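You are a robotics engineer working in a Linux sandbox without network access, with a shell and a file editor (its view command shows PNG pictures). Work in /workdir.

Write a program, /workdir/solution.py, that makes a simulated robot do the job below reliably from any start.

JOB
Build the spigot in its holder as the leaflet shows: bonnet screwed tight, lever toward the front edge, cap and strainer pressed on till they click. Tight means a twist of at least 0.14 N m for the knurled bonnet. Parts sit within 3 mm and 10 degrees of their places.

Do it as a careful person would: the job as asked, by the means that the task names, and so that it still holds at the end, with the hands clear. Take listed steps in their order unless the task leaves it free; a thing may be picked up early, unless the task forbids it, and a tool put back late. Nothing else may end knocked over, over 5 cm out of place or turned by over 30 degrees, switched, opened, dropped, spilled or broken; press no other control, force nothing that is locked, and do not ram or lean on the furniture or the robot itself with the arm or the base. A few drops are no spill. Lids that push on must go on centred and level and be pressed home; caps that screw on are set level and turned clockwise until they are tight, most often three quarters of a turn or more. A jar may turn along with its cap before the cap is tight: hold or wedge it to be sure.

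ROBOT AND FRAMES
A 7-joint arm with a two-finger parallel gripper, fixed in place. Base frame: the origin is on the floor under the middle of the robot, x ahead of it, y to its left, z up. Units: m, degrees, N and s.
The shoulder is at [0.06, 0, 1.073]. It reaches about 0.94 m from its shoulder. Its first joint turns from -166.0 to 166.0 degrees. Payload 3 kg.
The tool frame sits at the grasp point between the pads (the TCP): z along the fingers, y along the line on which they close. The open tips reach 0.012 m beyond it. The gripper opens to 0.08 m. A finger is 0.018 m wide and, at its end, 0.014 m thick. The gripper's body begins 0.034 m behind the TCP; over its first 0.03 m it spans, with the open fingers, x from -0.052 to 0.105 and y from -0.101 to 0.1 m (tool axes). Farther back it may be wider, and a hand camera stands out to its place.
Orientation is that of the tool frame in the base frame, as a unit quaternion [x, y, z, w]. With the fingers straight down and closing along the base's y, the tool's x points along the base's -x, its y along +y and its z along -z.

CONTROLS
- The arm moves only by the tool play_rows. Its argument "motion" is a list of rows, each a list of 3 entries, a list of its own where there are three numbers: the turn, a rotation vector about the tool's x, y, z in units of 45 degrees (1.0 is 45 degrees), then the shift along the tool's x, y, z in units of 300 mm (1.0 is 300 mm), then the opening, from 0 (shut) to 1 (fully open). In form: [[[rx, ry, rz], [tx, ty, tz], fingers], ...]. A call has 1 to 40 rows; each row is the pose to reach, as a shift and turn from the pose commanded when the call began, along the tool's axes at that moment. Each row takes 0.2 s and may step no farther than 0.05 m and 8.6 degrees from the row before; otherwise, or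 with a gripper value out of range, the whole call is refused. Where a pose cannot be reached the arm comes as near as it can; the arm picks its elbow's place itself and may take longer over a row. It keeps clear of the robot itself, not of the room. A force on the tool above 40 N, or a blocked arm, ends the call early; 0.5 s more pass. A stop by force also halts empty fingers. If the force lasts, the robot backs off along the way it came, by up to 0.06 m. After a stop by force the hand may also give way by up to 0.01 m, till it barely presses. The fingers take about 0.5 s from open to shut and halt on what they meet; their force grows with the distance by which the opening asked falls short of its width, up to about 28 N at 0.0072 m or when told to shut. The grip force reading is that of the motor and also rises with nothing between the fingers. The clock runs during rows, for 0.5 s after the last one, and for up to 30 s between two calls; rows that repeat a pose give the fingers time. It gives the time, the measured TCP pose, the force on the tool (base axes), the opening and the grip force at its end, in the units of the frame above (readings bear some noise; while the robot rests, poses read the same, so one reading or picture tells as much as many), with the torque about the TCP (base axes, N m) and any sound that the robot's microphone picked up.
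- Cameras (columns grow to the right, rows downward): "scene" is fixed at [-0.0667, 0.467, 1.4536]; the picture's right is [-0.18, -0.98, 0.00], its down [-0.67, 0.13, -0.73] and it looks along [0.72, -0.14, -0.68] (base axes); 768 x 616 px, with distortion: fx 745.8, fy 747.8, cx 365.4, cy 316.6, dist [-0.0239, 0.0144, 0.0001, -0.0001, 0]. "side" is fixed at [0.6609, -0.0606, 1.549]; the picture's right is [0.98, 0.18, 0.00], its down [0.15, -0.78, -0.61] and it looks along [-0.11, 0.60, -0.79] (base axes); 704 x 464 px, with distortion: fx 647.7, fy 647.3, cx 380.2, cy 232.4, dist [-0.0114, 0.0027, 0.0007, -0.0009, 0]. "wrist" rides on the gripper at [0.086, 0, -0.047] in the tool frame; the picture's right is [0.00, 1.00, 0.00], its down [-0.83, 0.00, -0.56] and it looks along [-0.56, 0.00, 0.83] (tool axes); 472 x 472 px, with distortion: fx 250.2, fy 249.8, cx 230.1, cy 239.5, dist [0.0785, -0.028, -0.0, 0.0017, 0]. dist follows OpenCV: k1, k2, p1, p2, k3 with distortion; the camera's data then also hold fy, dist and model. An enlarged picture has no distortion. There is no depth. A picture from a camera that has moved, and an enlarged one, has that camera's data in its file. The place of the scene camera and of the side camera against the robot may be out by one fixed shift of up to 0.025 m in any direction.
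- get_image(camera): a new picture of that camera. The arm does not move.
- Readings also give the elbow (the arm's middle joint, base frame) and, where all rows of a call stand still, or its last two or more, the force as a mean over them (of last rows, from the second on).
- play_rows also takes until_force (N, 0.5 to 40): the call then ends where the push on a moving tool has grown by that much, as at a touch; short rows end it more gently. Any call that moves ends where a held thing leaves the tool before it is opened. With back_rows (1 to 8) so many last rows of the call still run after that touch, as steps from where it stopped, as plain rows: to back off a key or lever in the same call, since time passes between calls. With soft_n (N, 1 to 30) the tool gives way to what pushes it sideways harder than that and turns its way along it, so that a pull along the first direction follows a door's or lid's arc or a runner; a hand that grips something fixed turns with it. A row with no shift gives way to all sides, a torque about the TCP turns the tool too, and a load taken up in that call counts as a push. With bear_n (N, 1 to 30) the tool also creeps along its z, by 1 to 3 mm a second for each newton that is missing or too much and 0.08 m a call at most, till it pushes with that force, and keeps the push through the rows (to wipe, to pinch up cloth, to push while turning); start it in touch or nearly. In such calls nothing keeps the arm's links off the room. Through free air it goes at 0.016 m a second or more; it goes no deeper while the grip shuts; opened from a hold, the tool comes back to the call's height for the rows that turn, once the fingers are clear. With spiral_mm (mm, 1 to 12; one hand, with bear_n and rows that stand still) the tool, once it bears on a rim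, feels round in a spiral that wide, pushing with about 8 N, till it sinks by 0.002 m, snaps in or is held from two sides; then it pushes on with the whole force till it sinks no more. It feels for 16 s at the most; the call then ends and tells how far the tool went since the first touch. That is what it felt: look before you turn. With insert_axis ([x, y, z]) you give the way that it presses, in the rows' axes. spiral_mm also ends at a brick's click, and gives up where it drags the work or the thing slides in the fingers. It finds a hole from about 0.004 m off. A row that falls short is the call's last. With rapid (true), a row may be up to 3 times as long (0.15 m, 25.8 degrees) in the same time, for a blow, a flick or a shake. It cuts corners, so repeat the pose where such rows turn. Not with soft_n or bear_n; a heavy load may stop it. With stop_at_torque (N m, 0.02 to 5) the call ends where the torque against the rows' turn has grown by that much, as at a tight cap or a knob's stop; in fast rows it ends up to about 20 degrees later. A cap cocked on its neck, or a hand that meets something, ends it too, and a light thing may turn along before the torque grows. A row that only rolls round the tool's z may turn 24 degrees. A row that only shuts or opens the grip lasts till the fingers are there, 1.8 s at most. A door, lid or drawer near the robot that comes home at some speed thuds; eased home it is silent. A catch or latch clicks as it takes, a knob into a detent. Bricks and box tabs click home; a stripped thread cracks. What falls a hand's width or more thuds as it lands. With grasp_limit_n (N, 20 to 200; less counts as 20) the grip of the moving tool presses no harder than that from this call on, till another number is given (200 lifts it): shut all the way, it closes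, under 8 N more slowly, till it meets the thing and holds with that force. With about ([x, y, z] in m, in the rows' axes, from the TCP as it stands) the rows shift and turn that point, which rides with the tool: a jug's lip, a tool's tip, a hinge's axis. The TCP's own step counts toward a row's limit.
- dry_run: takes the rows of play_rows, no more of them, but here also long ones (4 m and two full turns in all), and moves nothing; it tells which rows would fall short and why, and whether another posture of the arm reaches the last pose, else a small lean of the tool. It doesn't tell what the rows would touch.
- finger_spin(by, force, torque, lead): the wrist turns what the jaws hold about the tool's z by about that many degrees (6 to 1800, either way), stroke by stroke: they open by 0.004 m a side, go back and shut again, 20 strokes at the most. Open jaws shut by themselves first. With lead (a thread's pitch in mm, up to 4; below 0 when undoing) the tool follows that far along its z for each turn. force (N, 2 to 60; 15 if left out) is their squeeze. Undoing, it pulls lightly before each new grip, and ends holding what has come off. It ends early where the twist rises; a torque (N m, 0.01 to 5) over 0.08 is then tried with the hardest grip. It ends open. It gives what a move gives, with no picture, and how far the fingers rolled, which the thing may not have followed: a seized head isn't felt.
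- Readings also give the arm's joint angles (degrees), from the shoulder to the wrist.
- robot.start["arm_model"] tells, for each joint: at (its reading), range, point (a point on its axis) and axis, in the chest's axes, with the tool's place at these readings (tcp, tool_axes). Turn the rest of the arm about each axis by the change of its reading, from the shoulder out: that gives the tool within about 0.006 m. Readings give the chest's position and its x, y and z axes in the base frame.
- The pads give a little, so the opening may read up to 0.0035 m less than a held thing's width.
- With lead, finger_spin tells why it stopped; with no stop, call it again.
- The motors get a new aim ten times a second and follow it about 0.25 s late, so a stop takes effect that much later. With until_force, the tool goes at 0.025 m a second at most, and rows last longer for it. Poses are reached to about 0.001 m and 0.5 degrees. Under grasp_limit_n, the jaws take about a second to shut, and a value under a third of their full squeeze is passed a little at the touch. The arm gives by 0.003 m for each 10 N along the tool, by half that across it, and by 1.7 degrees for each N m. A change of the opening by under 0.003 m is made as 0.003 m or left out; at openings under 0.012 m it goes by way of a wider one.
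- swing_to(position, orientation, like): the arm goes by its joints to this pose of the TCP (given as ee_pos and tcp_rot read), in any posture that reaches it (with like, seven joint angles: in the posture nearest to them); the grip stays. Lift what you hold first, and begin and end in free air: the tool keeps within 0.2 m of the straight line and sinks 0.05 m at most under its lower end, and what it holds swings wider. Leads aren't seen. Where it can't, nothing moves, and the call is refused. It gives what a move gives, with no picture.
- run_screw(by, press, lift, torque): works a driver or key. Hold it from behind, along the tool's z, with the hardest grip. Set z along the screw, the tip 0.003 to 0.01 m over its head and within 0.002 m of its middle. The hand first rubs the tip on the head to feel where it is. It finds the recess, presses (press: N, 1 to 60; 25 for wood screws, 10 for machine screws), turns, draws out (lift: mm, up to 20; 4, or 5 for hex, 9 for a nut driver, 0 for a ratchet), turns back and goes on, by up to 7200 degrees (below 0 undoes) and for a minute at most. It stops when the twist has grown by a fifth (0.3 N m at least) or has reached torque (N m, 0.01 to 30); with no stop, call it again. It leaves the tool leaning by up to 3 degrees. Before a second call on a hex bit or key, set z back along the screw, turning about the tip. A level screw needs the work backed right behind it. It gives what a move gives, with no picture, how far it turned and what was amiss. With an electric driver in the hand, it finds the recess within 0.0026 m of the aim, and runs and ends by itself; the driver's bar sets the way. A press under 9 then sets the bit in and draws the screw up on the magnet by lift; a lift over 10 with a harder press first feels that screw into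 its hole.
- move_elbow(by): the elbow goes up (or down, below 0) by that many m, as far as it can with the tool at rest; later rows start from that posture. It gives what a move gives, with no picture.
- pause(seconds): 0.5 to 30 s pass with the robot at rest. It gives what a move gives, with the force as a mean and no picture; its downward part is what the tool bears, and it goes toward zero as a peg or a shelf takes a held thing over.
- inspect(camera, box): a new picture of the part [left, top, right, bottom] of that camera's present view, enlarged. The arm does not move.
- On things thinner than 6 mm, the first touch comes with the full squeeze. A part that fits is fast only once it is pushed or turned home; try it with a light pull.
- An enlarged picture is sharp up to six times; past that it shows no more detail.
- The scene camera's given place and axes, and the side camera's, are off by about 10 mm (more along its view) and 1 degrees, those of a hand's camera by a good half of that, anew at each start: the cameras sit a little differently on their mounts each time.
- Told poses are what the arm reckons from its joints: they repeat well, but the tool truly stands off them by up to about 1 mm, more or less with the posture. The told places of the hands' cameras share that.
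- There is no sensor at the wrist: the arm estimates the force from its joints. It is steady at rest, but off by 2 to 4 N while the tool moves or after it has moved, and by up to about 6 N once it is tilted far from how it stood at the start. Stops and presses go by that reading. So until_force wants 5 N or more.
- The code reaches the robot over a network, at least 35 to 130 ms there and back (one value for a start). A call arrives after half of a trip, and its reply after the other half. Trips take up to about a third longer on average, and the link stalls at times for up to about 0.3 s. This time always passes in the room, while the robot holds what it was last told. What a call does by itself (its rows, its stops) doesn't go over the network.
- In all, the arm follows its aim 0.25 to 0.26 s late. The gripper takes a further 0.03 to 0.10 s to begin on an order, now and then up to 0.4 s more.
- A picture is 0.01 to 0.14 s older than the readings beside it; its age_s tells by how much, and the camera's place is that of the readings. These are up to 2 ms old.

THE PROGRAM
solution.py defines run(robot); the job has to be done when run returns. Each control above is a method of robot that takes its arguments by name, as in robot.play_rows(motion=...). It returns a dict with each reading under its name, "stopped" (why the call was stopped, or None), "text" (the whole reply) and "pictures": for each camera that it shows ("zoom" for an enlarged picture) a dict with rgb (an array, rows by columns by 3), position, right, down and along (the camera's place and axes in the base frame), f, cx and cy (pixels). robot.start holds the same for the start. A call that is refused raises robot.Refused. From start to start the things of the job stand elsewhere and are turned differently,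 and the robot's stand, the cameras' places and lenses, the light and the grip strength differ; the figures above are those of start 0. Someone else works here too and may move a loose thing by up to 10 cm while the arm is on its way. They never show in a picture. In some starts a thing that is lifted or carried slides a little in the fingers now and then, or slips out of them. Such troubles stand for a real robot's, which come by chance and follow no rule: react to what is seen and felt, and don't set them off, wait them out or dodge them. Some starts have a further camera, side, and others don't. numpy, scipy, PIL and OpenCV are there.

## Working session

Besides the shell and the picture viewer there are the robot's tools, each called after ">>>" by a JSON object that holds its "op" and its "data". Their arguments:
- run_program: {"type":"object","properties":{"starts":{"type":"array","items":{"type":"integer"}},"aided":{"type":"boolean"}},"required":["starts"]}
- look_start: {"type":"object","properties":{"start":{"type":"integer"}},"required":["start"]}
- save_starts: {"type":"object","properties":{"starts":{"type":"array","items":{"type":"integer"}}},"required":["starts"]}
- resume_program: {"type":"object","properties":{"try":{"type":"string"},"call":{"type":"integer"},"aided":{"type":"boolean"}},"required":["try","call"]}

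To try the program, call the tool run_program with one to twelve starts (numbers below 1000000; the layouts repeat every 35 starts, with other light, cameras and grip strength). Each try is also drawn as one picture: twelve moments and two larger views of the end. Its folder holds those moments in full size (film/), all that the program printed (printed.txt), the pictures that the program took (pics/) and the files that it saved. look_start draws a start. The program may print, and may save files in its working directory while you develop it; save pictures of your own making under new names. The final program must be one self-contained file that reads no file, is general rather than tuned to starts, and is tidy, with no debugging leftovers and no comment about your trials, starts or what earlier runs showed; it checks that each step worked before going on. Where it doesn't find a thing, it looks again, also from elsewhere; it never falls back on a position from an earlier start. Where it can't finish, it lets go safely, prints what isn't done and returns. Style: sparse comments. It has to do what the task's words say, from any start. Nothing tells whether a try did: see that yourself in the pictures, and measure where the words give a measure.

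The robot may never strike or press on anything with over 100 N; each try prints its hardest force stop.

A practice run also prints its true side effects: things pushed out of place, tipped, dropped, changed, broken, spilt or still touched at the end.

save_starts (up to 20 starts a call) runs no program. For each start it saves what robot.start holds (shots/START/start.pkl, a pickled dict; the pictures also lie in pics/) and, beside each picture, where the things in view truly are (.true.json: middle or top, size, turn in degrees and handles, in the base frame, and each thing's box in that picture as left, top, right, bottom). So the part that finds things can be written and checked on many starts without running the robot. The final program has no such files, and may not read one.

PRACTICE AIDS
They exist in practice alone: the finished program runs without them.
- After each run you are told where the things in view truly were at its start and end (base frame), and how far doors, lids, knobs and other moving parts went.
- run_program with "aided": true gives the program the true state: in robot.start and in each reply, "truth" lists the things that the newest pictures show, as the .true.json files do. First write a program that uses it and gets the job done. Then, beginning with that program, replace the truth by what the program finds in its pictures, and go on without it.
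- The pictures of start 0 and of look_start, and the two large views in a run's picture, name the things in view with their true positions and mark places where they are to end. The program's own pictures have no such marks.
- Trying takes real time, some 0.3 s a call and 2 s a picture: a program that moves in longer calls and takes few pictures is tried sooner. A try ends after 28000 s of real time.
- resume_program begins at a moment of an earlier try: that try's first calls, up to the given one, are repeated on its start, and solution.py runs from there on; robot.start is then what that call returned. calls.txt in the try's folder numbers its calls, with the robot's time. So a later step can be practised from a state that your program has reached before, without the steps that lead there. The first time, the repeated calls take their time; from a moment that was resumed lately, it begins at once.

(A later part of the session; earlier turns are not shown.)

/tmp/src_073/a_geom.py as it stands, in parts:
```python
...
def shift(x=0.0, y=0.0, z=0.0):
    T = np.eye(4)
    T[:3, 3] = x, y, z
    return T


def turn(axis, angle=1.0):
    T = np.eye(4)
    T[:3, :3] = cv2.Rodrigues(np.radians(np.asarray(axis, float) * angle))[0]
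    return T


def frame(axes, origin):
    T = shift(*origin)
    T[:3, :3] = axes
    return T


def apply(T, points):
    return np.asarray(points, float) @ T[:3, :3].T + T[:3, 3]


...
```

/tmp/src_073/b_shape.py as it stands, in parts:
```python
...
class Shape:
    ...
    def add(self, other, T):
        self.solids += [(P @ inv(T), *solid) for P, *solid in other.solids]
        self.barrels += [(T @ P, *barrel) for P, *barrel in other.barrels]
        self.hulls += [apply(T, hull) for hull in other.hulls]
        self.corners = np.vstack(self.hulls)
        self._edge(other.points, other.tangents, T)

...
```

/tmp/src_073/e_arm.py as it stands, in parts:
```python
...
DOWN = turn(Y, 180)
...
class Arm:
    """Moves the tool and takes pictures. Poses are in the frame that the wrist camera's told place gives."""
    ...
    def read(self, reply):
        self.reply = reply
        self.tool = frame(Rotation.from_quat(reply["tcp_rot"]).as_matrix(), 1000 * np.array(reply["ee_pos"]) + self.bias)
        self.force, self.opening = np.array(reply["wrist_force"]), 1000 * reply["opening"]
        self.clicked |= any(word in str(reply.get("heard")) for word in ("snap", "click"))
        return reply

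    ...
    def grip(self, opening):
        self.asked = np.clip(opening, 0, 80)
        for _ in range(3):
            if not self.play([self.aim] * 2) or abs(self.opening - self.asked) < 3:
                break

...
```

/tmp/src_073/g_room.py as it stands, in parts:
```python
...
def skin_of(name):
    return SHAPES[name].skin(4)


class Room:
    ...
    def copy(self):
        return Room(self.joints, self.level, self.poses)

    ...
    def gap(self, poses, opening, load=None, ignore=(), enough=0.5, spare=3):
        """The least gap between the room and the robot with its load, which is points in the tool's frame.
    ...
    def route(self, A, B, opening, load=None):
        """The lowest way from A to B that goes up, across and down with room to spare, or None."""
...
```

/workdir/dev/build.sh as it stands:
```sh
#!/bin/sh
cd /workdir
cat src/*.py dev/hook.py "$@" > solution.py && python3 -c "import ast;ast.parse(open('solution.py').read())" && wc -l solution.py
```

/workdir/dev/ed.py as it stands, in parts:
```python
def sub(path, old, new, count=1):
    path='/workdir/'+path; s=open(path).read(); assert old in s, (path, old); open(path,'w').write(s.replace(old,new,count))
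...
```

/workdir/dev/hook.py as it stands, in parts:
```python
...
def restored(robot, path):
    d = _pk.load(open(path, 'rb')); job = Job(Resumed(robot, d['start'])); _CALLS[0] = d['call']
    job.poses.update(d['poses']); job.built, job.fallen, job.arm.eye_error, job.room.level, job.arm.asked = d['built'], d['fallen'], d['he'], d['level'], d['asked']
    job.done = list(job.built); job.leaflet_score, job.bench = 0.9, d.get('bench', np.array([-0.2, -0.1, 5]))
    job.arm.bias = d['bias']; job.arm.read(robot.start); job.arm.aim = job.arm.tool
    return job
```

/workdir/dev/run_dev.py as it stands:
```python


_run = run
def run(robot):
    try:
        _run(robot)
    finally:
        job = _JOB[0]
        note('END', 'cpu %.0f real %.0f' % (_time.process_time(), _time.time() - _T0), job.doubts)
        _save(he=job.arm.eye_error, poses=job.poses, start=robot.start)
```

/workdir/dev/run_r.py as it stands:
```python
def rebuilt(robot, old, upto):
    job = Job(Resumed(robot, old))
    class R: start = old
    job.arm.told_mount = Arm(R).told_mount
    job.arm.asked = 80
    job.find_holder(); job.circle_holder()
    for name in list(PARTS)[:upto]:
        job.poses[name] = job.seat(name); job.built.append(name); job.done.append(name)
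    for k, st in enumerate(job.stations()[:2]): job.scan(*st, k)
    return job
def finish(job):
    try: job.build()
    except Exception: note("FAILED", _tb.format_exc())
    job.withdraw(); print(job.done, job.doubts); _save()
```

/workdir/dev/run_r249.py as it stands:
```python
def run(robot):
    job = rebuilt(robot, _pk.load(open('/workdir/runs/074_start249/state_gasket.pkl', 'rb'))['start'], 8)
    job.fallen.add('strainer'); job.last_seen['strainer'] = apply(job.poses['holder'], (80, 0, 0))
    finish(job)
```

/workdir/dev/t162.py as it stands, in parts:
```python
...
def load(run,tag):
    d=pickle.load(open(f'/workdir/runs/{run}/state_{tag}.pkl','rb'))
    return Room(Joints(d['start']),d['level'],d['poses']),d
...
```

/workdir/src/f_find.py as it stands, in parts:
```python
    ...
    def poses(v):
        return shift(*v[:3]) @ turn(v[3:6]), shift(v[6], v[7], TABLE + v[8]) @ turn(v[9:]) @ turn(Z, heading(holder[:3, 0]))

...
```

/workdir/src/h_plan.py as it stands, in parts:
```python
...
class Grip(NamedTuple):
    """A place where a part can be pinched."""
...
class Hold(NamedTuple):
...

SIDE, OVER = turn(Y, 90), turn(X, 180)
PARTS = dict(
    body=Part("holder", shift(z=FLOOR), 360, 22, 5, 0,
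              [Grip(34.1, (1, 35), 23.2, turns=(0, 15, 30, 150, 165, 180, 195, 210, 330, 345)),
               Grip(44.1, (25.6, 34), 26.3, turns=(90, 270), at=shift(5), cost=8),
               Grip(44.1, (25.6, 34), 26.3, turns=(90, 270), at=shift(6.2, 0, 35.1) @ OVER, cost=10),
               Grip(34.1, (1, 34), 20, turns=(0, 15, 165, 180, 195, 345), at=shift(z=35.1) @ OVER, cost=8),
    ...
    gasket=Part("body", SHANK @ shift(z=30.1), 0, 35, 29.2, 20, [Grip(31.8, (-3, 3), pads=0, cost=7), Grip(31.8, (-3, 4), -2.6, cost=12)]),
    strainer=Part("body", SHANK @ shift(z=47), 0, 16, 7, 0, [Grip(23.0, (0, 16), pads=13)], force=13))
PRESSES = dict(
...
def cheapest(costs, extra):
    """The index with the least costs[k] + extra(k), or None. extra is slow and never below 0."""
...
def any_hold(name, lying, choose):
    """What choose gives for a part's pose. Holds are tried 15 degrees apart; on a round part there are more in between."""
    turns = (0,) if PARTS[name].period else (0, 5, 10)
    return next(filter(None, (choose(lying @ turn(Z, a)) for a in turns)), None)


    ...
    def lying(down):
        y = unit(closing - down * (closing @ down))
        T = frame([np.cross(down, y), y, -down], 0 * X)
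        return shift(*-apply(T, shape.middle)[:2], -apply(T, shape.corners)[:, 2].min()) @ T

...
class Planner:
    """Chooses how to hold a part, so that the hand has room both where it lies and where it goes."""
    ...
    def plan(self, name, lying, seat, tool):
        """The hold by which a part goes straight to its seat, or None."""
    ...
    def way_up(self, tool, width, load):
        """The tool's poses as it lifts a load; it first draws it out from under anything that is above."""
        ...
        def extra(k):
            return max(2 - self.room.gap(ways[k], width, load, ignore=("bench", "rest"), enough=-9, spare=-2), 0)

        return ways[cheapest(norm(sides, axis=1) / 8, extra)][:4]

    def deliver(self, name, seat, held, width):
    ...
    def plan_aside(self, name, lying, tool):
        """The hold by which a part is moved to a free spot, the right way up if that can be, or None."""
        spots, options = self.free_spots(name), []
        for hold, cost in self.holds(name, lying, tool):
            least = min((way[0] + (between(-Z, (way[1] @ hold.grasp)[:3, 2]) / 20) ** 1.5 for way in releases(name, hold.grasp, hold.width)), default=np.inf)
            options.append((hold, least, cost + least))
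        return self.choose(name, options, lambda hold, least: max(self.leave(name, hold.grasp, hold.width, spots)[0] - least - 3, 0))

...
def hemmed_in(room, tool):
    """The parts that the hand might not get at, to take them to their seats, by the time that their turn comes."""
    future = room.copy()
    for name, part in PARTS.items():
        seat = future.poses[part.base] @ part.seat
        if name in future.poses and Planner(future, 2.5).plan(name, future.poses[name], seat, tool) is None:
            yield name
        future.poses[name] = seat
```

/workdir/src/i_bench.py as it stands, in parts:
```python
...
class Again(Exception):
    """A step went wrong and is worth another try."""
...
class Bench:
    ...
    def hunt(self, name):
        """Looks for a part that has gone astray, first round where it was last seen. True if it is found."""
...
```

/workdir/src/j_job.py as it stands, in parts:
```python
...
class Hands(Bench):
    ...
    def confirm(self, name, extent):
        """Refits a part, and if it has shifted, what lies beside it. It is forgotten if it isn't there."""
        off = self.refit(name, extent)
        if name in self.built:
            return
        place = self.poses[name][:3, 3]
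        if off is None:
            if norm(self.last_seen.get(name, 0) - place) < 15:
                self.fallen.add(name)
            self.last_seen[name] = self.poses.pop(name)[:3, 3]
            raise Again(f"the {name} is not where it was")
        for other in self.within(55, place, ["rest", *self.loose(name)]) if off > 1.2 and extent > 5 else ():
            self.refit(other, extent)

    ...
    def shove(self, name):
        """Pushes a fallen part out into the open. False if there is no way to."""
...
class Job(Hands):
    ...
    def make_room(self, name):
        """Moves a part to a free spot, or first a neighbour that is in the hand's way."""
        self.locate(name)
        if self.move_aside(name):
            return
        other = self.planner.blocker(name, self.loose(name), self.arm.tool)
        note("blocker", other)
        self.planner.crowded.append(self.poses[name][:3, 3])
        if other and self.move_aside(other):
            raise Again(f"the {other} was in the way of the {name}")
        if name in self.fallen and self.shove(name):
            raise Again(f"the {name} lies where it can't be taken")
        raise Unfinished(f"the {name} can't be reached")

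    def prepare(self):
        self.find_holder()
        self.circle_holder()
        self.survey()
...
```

```bash
cd /workdir && python3 - <<'E'
exec(open('dev/ed.py').read())
sub('src/j_job.py','''        if name in self.fallen and self.shove(name):
            raise Again(f"the {name} lies where it can't be taken")
''','''        if name in self.fallen and self.shove(name):
            raise Again(f"the {name} lies where it can't be taken")
        if name not in self.fallen and name == list(PARTS)[len(self.done)]:
            self.fallen.add(name)
            self.forget(name)
            raise Again(f"the {name} may lie otherwise than it seemed")
''')
sub('src/j_job.py','''            self.last_seen[name] = self.poses.pop(name)[:3, 3]
            raise Again(f"the {name} is not where it was")
''','''            self.forget(name)
            raise Again(f"the {name} is not where it was")
''')
sub('src/j_job.py','''            self.last_seen[name] = self.poses.pop(name)[:3, 3]
            self.hunt(name)
''','''            self.forget(name)
            self.hunt(name)

    def forget(self, name):
        self.last_seen[name] = self.poses.pop(name)[:3, 3]
''')
E
dev/build.sh dev/run_r.py dev/run_r249.py
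```

```text
2362 solution.py
```

>>> {"op": "resume_program", "data": {"try": "073_start249", "call": 447}}

```text
start 249: the program ran to its end; ended at 814 s after 67 calls; force stops 0; side effects: none; picture: runs/078_start249/film.png
truly, at the start (base frame, m): spigot body middle [0.597, 0.11, 0.758], turned 135.0 degrees; valve liner middle [0.656, 0.196, 0.755], turned -154.0 degrees; valve core middle [0.698, 0.318, 0.773], turned -46.0 degrees; stem seal middle [0.94, 0.046, 0.755], turned -54.0 degrees; spigot lever middle [0.75, -0.047, 0.746], turned 36.0 degrees; shank gasket middle [0.896, 0.013, 0.762], turned -144.0 degrees; knurled bonnet middle [0.701, 0.233, 0.75], turned -36.0 degrees; stem cap middle [0.746, -0.137, 0.748], turned -35.0 degrees; mesh strainer middle [0.853, -0.024, 0.757], turned 113.0 degrees; gift bottle middle [0.486, 0.242, 0.812], turned -70.0 degrees
truly, at the end (base frame, m): spigot body middle [0.769, 0.086, 0.792], turned -45.0 degrees; spigot lever middle [0.754, 0.07, 0.828], turned -43.0 degrees; shank gasket middle [0.79, 0.065, 0.791], turned 45.0 degrees; knurled bonnet middle [0.769, 0.086, 0.812], turned -51.0 degrees; stem cap middle [0.769, 0.086, 0.843], turned -13.0 degrees; mesh strainer middle [0.826, 0.034, 0.751], turned 86.0 degrees; gift bottle middle [0.486, 0.242, 0.812], turned -70.0 degrees; gift bottle middle [0.547, 0.302, 0.812], turned -45.0 degrees; gift bottle middle [0.607, 0.362, 0.812], turned -20.0 degrees; carrying handle middle [0.34, 0.333, 0.761], turned 45.0 degrees
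['body', 'liner', 'core', 'seal', 'bonnet', 'lever', 'cap', 'gasket'] []
```

```bash
cd /workdir && cut -c1-190 $(ls -d runs/*_start249 | tail -1)/notes.txt | grep -v "stayed\|try " | sed -n '/blocker/,$p' | head -60
```

```text
c64 blocker None
c64 FAILED Traceback (most recent call last):
  File "solution.py", line 2356, in finish
    try: job.build()
         ~~~~~~~~~^^
  File "solution.py", line 2255, in build
    self.persist(self.fit, name)
    ~~~~~~~~~~~~^^^^^^^^^^^^^^^^
  File "solution.py", line 2217, in persist
    return step(*arguments)
  File "solution.py", line 2197, in fit
    self.make_room(name)
    ~~~~~~~~~~~~~~^^^^^^
  File "solution.py", line 2239, in make_room
    raise Unfinished(f"the {name} can't be reached")
<run_path>.Unfinished: the strainer can't be reached
```

```bash
cd /workdir && sed -i "/job.fallen.add/d" dev/run_r249.py && dev/build.sh dev/run_r.py dev/run_r249.py
```

```text
2361 solution.py
```

>>> {"op": "resume_program", "data": {"try": "073_start249", "call": 447}}

```text
start 249: the program ran to its end; ended at 890 s after 101 calls; force stops 0; side effects: none; picture: runs/079_start249/film.png
truly, at the start (base frame, m): spigot body middle [0.597, 0.11, 0.758], turned 135.0 degrees; valve liner middle [0.656, 0.196, 0.755], turned -154.0 degrees; valve core middle [0.698, 0.318, 0.773], turned -46.0 degrees; stem seal middle [0.94, 0.046, 0.755], turned -54.0 degrees; spigot lever middle [0.75, -0.047, 0.746], turned 36.0 degrees; shank gasket middle [0.896, 0.013, 0.762], turned -144.0 degrees; knurled bonnet middle [0.701, 0.233, 0.75], turned -36.0 degrees; stem cap middle [0.746, -0.137, 0.748], turned -35.0 degrees; mesh strainer middle [0.853, -0.024, 0.757], turned 113.0 degrees; gift bottle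 middle [0.486, 0.242, 0.812], turned -70.0 degrees
truly, at the end (base frame, m): spigot body middle [0.769, 0.086, 0.792], turned -45.0 degrees; spigot lever middle [0.754, 0.07, 0.828], turned -43.0 degrees; shank gasket middle [0.79, 0.065, 0.791], turned 45.0 degrees; knurled bonnet middle [0.769, 0.086, 0.812], turned -51.0 degrees; stem cap middle [0.769, 0.086, 0.843], turned -13.0 degrees; mesh strainer middle [0.826, 0.034, 0.751], turned 86.0 degrees; gift bottle middle [0.486, 0.242, 0.812], turned -70.0 degrees; gift bottle middle [0.547, 0.302, 0.812], turned -45.0 degrees; gift bottle middle [0.607, 0.362, 0.812], turned -20.0 degrees; carrying handle middle [0.34, 0.333, 0.761], turned 45.0 degrees
['body', 'liner', 'core', 'seal', 'bonnet', 'lever', 'cap', 'gasket'] []
```

```bash
cd /workdir && cut -c1-190 $(ls -d runs/*_start249 | tail -1)/notes.txt | grep -v "stayed\|try " | sed -n '/blocker/,$p' | head -60
```

```text
c64 blocker None
c64 AGAIN the strainer may lie otherwise than it seemed
c67    again holder [-0.03 -0.24 0.20 | 0.0 -0.0 -0.0] 0.78 #30
c68    again body [-2.16 -0.59 -0.01 | -0.0 -0.0 -0.3] 0.75 #31
c69 strainer on base [0.01 -0.19 2.30 | -0.6 -0.2 0.0] 0.02 #32
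c69 strainer on base [-0.17 0.81 -0.36 | -6.8 5.1 -0.0] 0.16 #32
c72    again holder [0.16 -0.06 -0.17 | -0.0 -0.0 -0.0] 0.78 #33
c73    again body [0.08 -0.17 -0.01 | 0.0 0.0 0.2] 0.75 #34
c74 strainer on base [-0.04 0.07 -0.38 | 1.0 0.6 -0.0] 0.13 #35
c74 strainer on base [0.4 -0.8 0.4 | z 0.157 -0.142 0.977 yaw 0.7] 0.18 #35
c78 rest [895.4 11.8 739.9 | z 0.000 0.000 1.000 yaw -53.3] 0.44
c79 strainer on rest [14.5 -58.7 19.1 | z -0.992 0.007 -0.128 yaw -0.1] 0.43 #38
c80 spot [80.0 5.0 14.0 | z -0.000 -0.001 1.000 yaw 44.8] strainer 0.44 #39
c81 spot [72.7 3.0 11.5 | z -0.000 -0.001 1.000 yaw 44.8] strainer 0.44 #40
c82 spot [-145.0 -5.0 14.0 | z -0.000 -0.001 1.000 yaw 44.8] None 0 #41
c83 spot [-50.0 -225.0 14.0 | z -0.000 -0.001 1.000 yaw 44.8] None 0 #42
c84 spot [-75.0 -210.0 14.0 | z -0.000 -0.001 1.000 yaw 44.8] strainer 0.37 #43
c85 spot [-104.3 -234.5 11.2 | z -0.000 -0.001 1.000 yaw 44.8] strainer 0.41 #44
c86 spot [-105.0 -210.0 14.0 | z -0.000 -0.001 1.000 yaw 44.8] strainer 0.37 #45
c87 spot [-104.7 -235.3 11.1 | z -0.000 -0.001 1.000 yaw 44.8] strainer 0.43 #46
c88 spot [-260.0 20.0 14.0 | z -0.000 -0.001 1.000 yaw 44.8] None 0 #47
c89 spot [-265.0 -20.0 14.0 | z -0.000 -0.001 1.000 yaw 44.8] None 0 #48
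c90 spot [-100.0 -5.0 14.0 | z -0.000 -0.001 1.000 yaw 44.8] None 0 #49
c91 spot [-200.0 10.0 14.0 | z -0.000 -0.001 1.000 yaw 44.8] None 0 #50
c100 examined strainer [54.7 2.2 -0.0 | z -0.000 -0.001 1.000 yaw 44.8] [811.9 46.7 751.6 | z 0.707 -0.705 -0.054 yaw 118.5] 0.66 #51
c100 blocker None
c100 FAILED Traceback (most recent call last):
  File "solution.py", line 2356, in finish
    try: job.build()
         ~~~~~~~~~^^
  File "solution.py", line 2255, in build
    self.persist(self.fit, name)
    ~~~~~~~~~~~~^^^^^^^^^^^^^^^^
  File "solution.py", line 2217, in persist
    return step(*arguments)
  File "solution.py", line 2197, in fit
    self.make_room(name)
    ~~~~~~~~~~~~~~^^^^^^
  File "solution.py", line 2239, in make_room
    raise Unfinished(f"the {name} can't be reached")
<run_path>.Unfinished: the strainer can't be reached
```

```bash
cd /workdir && sed -n '/^def strainer_shape/,/^def /p' src/c_parts.py; cat > dev/t249b.py <<'E'
__name__='x'
exec(open('/workdir/dev/t162.py').read())
np.set_printoptions(precision=1,suppress=True,linewidth=160)
room,d=load('074_start249','gasket')
L=pickle.load(open('/workdir/runs/079_start249/log.pkl','rb'))['views']
room.poses.clear(); room.poses.update(L[-1]['poses']); H=room.poses['holder']
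S=frame(Rotation.align_vectors([[.707,-.705,-.054]],[Z])[0].as_matrix(),[811.9,46.7,751.6])
room.poses['strainer']=S; print(list(room.poses), (inv(H)@S)[:3,3])
seat=room.poses['body']@PARTS['strainer'].seat; tool=shift(600,0,1000)@DOWN
base=PARTS['strainer']
for extra in ([],[Grip(22.0,(16,36),pads=28,cost=8)]):
    PARTS['strainer']=base._replace(grips=base.grips+extra)
    P=Planner(room); t=time.time()
    for nm,h in ('plan',any_hold('strainer',S,lambda T:P.plan('strainer',T,seat,tool))),('aside',any_hold('strainer',S,lambda T:P.plan_aside('strainer',T,tool))):
        print(len(extra),nm,time.time()-t,h and (inv(H)@h.lying@h.grasp)[:3], h and h.width)
        if h:
            T=h.lying@h.grasp; R=room.copy(); del R.poses['strainer']
            load_=apply(inv(h.grasp),skin_of('strainer'))
            w=Planner(R).way_up(T,h.width,load_); print('  up',(inv(H)@w[-1]-inv(H)@T)[:3,3],R.gap(w,h.width,load_,ignore=('bench',)),R.route(w[-1],shift(*H[:3,0]*32)@seat@h.grasp,h.width,load_) is not None)
E
OMP_NUM_THREADS=1 python3 dev/t249b.py
```

```text
def strainer_shape():
    s = Shape()
    s.tube(8.35, 11.48, 0.05, 16)
    s.tube(0, 10.52, 16, 37)
    s.lathe([(0, 37), (10.5, 37), (7.5, 40), (0, 40)])
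    for r, z in (11.45, 0), (9.67, 0), (8.35, 1.3), (11.45, 16), (7.55, 40):
        s.circle(r, z)
    return s.finished((0, 0, 14))


def rest_shape():
['holder', 'leaflet', 'body', 'liner', 'core', 'seal', 'bonnet', 'lever', 'cap', 'gasket', 'rest', 'bottle [488. 241. 740.]', 'bottle [606. 359. 740.]', 'bottle [548. 301. 740.]', 'strainer'] [54.8  2.8 11.6]
0 plan 14.463035345077515 None None
0 aside 14.4630606174469 None None
1 plan 17.317217111587524 [[ 1.  -0.  -0.2 84.4]
 [ 0.  -1.   0.1  2.1]
 [-0.2 -0.1 -1.  17.2]] 22.0
  up [11.9  1.  25. ] -inf False
1 aside 18.115448713302612 [[ 1.  -0.  -0.2 84.4]
 [ 0.  -1.   0.1  2.1]
 [-0.2 -0.1 -1.  17.2]] 22.0
  up [11.9  1.  25. ] -inf False
```

```bash
cd /workdir && python3 - <<'E'
exec(open('dev/ed.py').read())
sub('src/h_plan.py','''[Grip(23.0, (0, 16), pads=13)], force=13))''','''[Grip(23.0, (0, 16), pads=13), Grip(21.0, (16, 37), pads=28, cost=MAKESHIFT)], force=13))''')
sub('src/h_plan.py','''SIDE, OVER = turn(Y, 90), turn(X, 180)
''','''SIDE, OVER = turn(Y, 90), turn(X, 180)
MAKESHIFT = 25      # the cost of a grip that is kept for when there is no other
''')
sub('src/h_plan.py','''        if name in future.poses and Planner(future, 2.5).plan(name, future.poses[name], seat, tool) is None:
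            yield name
''','''        if name in future.poses:
            hold = Planner(future, 2.5).plan(name, future.poses[name], seat, tool)
            if hold is None or hold.grip.cost == MAKESHIFT:
                yield name
''')
sub('src/h_plan.py','''ignore=("bench", "rest"), enough=-9, spare=-2), 0)

        return ways[cheapest(norm(sides, axis=1) / 8, extra)][:4]
''','''ignore=("bench", "rest"), enough=-9, spare=4 if k else -2), 0)

        return ways[cheapest(norm(sides, axis=1) / 8, extra)][:4]
''')
E
sed -i 's/for extra in (\[\],\[Grip(22.0,(16,36),pads=28,cost=8)\]):/for extra in ([],):/' dev/t249b.py; OMP_NUM_THREADS=1 python3 dev/t249b.py; dev/build.sh dev/run_r.py dev/run_r249.py
```

```text
['holder', 'leaflet', 'body', 'liner', 'core', 'seal', 'bonnet', 'lever', 'cap', 'gasket', 'rest', 'bottle [488. 241. 740.]', 'bottle [606. 359. 740.]', 'bottle [548. 301. 740.]', 'strainer'] [54.8  2.8 11.6]
0 plan 18.271047830581665 [[ 1.  -0.  -0.2 84.4]
 [ 0.  -1.   0.1  2.1]
 [-0.2 -0.1 -1.  17.2]] 21.0
  up [ 9.8 -6.9 25. ] 4.9309274542127 False
0 aside 19.282484769821167 [[ 1.  -0.  -0.2 84.4]
 [ 0.  -1.   0.1  2.1]
 [-0.2 -0.1 -1.  17.2]] 21.0
  up [ 9.8 -6.9 25. ] 4.9309274542127 False
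2364 solution.py
```

>>> {"op": "resume_program", "data": {"try": "073_start249", "call": 447}}

```text
start 249: the program crashed; ended at 764 s after 51 calls; force stops 0; side effects: none; picture: runs/080_start249/film.png
truly, at the start (base frame, m): spigot body middle [0.597, 0.11, 0.758], turned 135.0 degrees; valve liner middle [0.656, 0.196, 0.755], turned -154.0 degrees; valve core middle [0.698, 0.318, 0.773], turned -46.0 degrees; stem seal middle [0.94, 0.046, 0.755], turned -54.0 degrees; spigot lever middle [0.75, -0.047, 0.746], turned 36.0 degrees; shank gasket middle [0.896, 0.013, 0.762], turned -144.0 degrees; knurled bonnet middle [0.701, 0.233, 0.75], turned -36.0 degrees; stem cap middle [0.746, -0.137, 0.748], turned -35.0 degrees; mesh strainer middle [0.853, -0.024, 0.757], turned 113.0 degrees; gift bottle middle [0.486, 0.242, 0.812], turned -70.0 degrees
truly, at the end (base frame, m): spigot body middle [0.769, 0.086, 0.792], turned -45.0 degrees; spigot lever middle [0.754, 0.07, 0.828], turned -43.0 degrees; knurled bonnet middle [0.769, 0.086, 0.812], turned -51.0 degrees; stem cap middle [0.769, 0.086, 0.843], turned -13.0 degrees; mesh strainer middle [0.826, 0.034, 0.751], turned 86.0 degrees
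Traceback (most recent call last):
  File "solution.py", line 2363, in run
    job = rebuilt(robot, _pk.load(open('/workdir/runs/074_start249/state_gasket.pkl', 'rb'))['start'], 8)
  File "solution.py", line 2353, in rebuilt
    job.find_holder(); job.circle_holder()
    ~~~~~~~~~~~~~~~^^
  File "solution.py", line 1560, in find_holder
    raise Unfinished("the holder was not found")
<run_path>.Unfinished: the holder was not found
```

```bash
cd /workdir && cut -c1-190 $(ls -d runs/*_start249 | tail -1)/notes.txt | grep -v "stayed\|try \|spot" | sed -n '/examined/,$p' | head -70
```

```text
(no output)
```

```bash
cd /workdir && cat > dev/run_r249.py <<'E'
def run(robot):
    path = '/workdir/runs/074_start249/state_gasket.pkl'
    job = restored(robot, path)
    class R: start = _pk.load(open(path, 'rb'))['start']
    job.arm.told_mount = Arm(R).told_mount
    job.poses.pop('strainer'); job.fallen.add('strainer'); job.last_seen['strainer'] = apply(job.poses['holder'], (60, 0, 0))
    finish(job)
E
dev/build.sh dev/run_r.py dev/run_r249.py
```

```text
2368 solution.py
```

>>> {"op": "resume_program", "data": {"try": "073_start249", "call": 447}}

```text
start 249: the program ran to its end; ended at 894 s after 80 calls; force stops 0; side effects: none; picture: runs/081_start249/film.png
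truly, at the start (base frame, m): spigot body middle [0.597, 0.11, 0.758], turned 135.0 degrees; valve liner middle [0.656, 0.196, 0.755], turned -154.0 degrees; valve core middle [0.698, 0.318, 0.773], turned -46.0 degrees; stem seal middle [0.94, 0.046, 0.755], turned -54.0 degrees; spigot lever middle [0.75, -0.047, 0.746], turned 36.0 degrees; shank gasket middle [0.896, 0.013, 0.762], turned -144.0 degrees; knurled bonnet middle [0.701, 0.233, 0.75], turned -36.0 degrees; stem cap middle [0.746, -0.137, 0.748], turned -35.0 degrees; mesh strainer middle [0.853, -0.024, 0.757], turned 113.0 degrees; gift bottle middle [0.486, 0.242, 0.812], turned -70.0 degrees
truly, at the end (base frame, m): spigot body middle [0.771, 0.084, 0.792], turned -45.0 degrees; spigot lever middle [0.756, 0.069, 0.828], turned -43.0 degrees; shank gasket middle [0.792, 0.064, 0.791], turned 45.0 degrees; knurled bonnet middle [0.77, 0.085, 0.812], turned -51.0 degrees; stem cap middle [0.77, 0.084, 0.843], turned -12.0 degrees; mesh strainer middle [0.818, 0.038, 0.792], turned 46.0 degrees; gift bottle middle [0.486, 0.242, 0.812], turned -70.0 degrees; gift bottle middle [0.547, 0.302, 0.812], turned -45.0 degrees; gift bottle middle [0.607, 0.362, 0.812], turned -20.0 degrees; carrying handle middle [0.34, 0.333, 0.761], turned 45.0 degrees
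['body', 'liner', 'core', 'seal', 'bonnet', 'lever', 'cap', 'gasket', 'strainer'] []
```

```bash
cd /workdir && cut -c1-190 $(ls -d runs/*_start249 | tail -1)/notes.txt | grep -v "stayed\|try \|spot" | sed -n '/examined/,$p' | head -70
```

```text
c480 examined strainer [-119.7 -238.5 0.0 | z 0.001 -0.000 1.000 yaw 45.2] None 0.45
c491 examined strainer [60.0 0.4 -0.1 | z 0.001 -0.000 1.000 yaw 45.2] [811.5 46.8 751.1 | z 0.702 -0.710 -0.057 yaw 135.5] 0.66 #18
c491 strainer plan lean 14 roll -136 G [-7.2 0.0 29.3 | z 0.985 -0.000 -0.174 yaw -0.0] 21.00
c493 strainer lies [811.6 47.4 751.6 | z 0.704 -0.708 -0.058 yaw 78.4] 0.63 change [-0.45 0.51 -0.35 | -0.1 0.1 0.0] #21
c493 strainer plan lean 14 roll -136 G [-6.1 0.0 29.1 | z 0.985 -0.000 -0.174 yaw -0.0] 21.00
c496 strainer lies [812.0 47.0 751.5 | z 0.701 -0.711 -0.045 yaw 72.0] 0.70 change [0.31 0.05 0.57 | 0.2 -0.8 -0.0] #22
c498    lift [2.1, -11.8, 25.0]
c500 in hand [-28.3 -0.1 11.5 | z 0.982 0.002 -0.188 yaw 0.5] 0.66 change [-0.4, -0.1, -0.0] [-0.0, -0.2, -0.1] open 19.60 39.50 #23
c500 strainer deliver lean 12 roll -136 drop 0.0
c502 in hand [-28.4 -0.1 11.5 | z 0.982 0.004 -0.187 yaw 0.5] 0.64 change [-0.1, -0.0, 0.0] [0.0, -0.1, 0.1] open 19.60 38.90 #24
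c503    again holder [0.03 0.22 -0.14 | 0.0 0.0 0.0] 0.24 #25
c504    again body [0.62 0.30 0.00 | -0.0 -0.0 0.1] 0.41 #26
c506 in hand [-28.4 -0.1 11.5 | z 0.983 0.003 -0.186 yaw 0.5] 0.67 change [-0.0, 0.0, -0.0] [-0.0, -0.1, -0.0] open 19.60 39.00 #27
c507    shank [0.0, 0.0, 0.0] 0.00 #28
c509    heard snap in play_rows
c510 in hand [-28.3 -0.1 11.5 | z 0.982 0.003 -0.187 yaw 0.5] 0.68 change [0.1, 0.0, -0.0] [0.0, 0.1, 0.0] open 19.60 38.90 #29
c510 strainer inserted [-0.16 0.26 -0.81 | -0.2 0.2 0.1] [1.6, -1.9, -2.7] True
c513    again holder [0.04 0.09 -0.25 | 0.0 0.0 0.0] 0.60 #30
c514    again body [-0.14 -0.15 0.00 | 0.0 0.0 0.9] 0.58 #31
c515 strainer on base [-0.16 -0.69 -0.24 | 0.8 0.3 5.1] 0.64 #32
c515    truth []
c515 DONE strainer
c516    again holder [0.02 0.08 -0.08 | -0.0 0.0 0.0] 0.60 #33
c517    again body [-0.11 -0.10 -0.00 | -0.0 -0.0 0.0] 0.56 #34
c517 body off [-1.67 -0.68 -0.01 | -0.4 -0.1 0.9]
c517 strainer plan lean 11 roll -136 G [-8.2 0.0 14.4 | z 0.985 -0.000 -0.174 yaw -0.0] 23.00
c519 strainer lies [802.2 51.5 791.4 | z 0.707 -0.707 -0.005 yaw 48.2] 0.68 change [-0.76 -0.71 -0.35 | 0.8 0.3 0.0] #35
c519 strainer plan lean 5 roll -134 G [-3.3 0.0 28.0 | z 1.000 -0.000 -0.000 yaw -0.0] 21.00
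c522 strainer lies [802.4 51.6 791.3 | z 0.705 -0.709 0.005 yaw 41.7] 0.73 change [0.08 0.20 0.05 | 0.1 -0.5 -0.0] #36
c528    again holder [-0.18 0.00 0.22 | 0.0 0.0 0.0] 0.64 #37
c529    again body [0.31 -0.31 -0.01 | -0.0 -0.0 0.3] 0.59 #38
c529 body off [0.31 -0.31 -0.01 | 0.0 0.0 0.3]
```

```bash
cd /workdir && dev/build.sh dev/run_dev.py && cat dev/sum.sh
```

```text
2357 solution.py
#!/bin/bash
for d in /workdir/runs/$1_start*; do echo "== $(basename $d)"; grep -E "AGAIN|FAILED|hemmed|END|heard|body off|lever yaw|set down|no route|passed its limit|blocked" $d/notes.txt | cut -c1-${W:-110}; done
```

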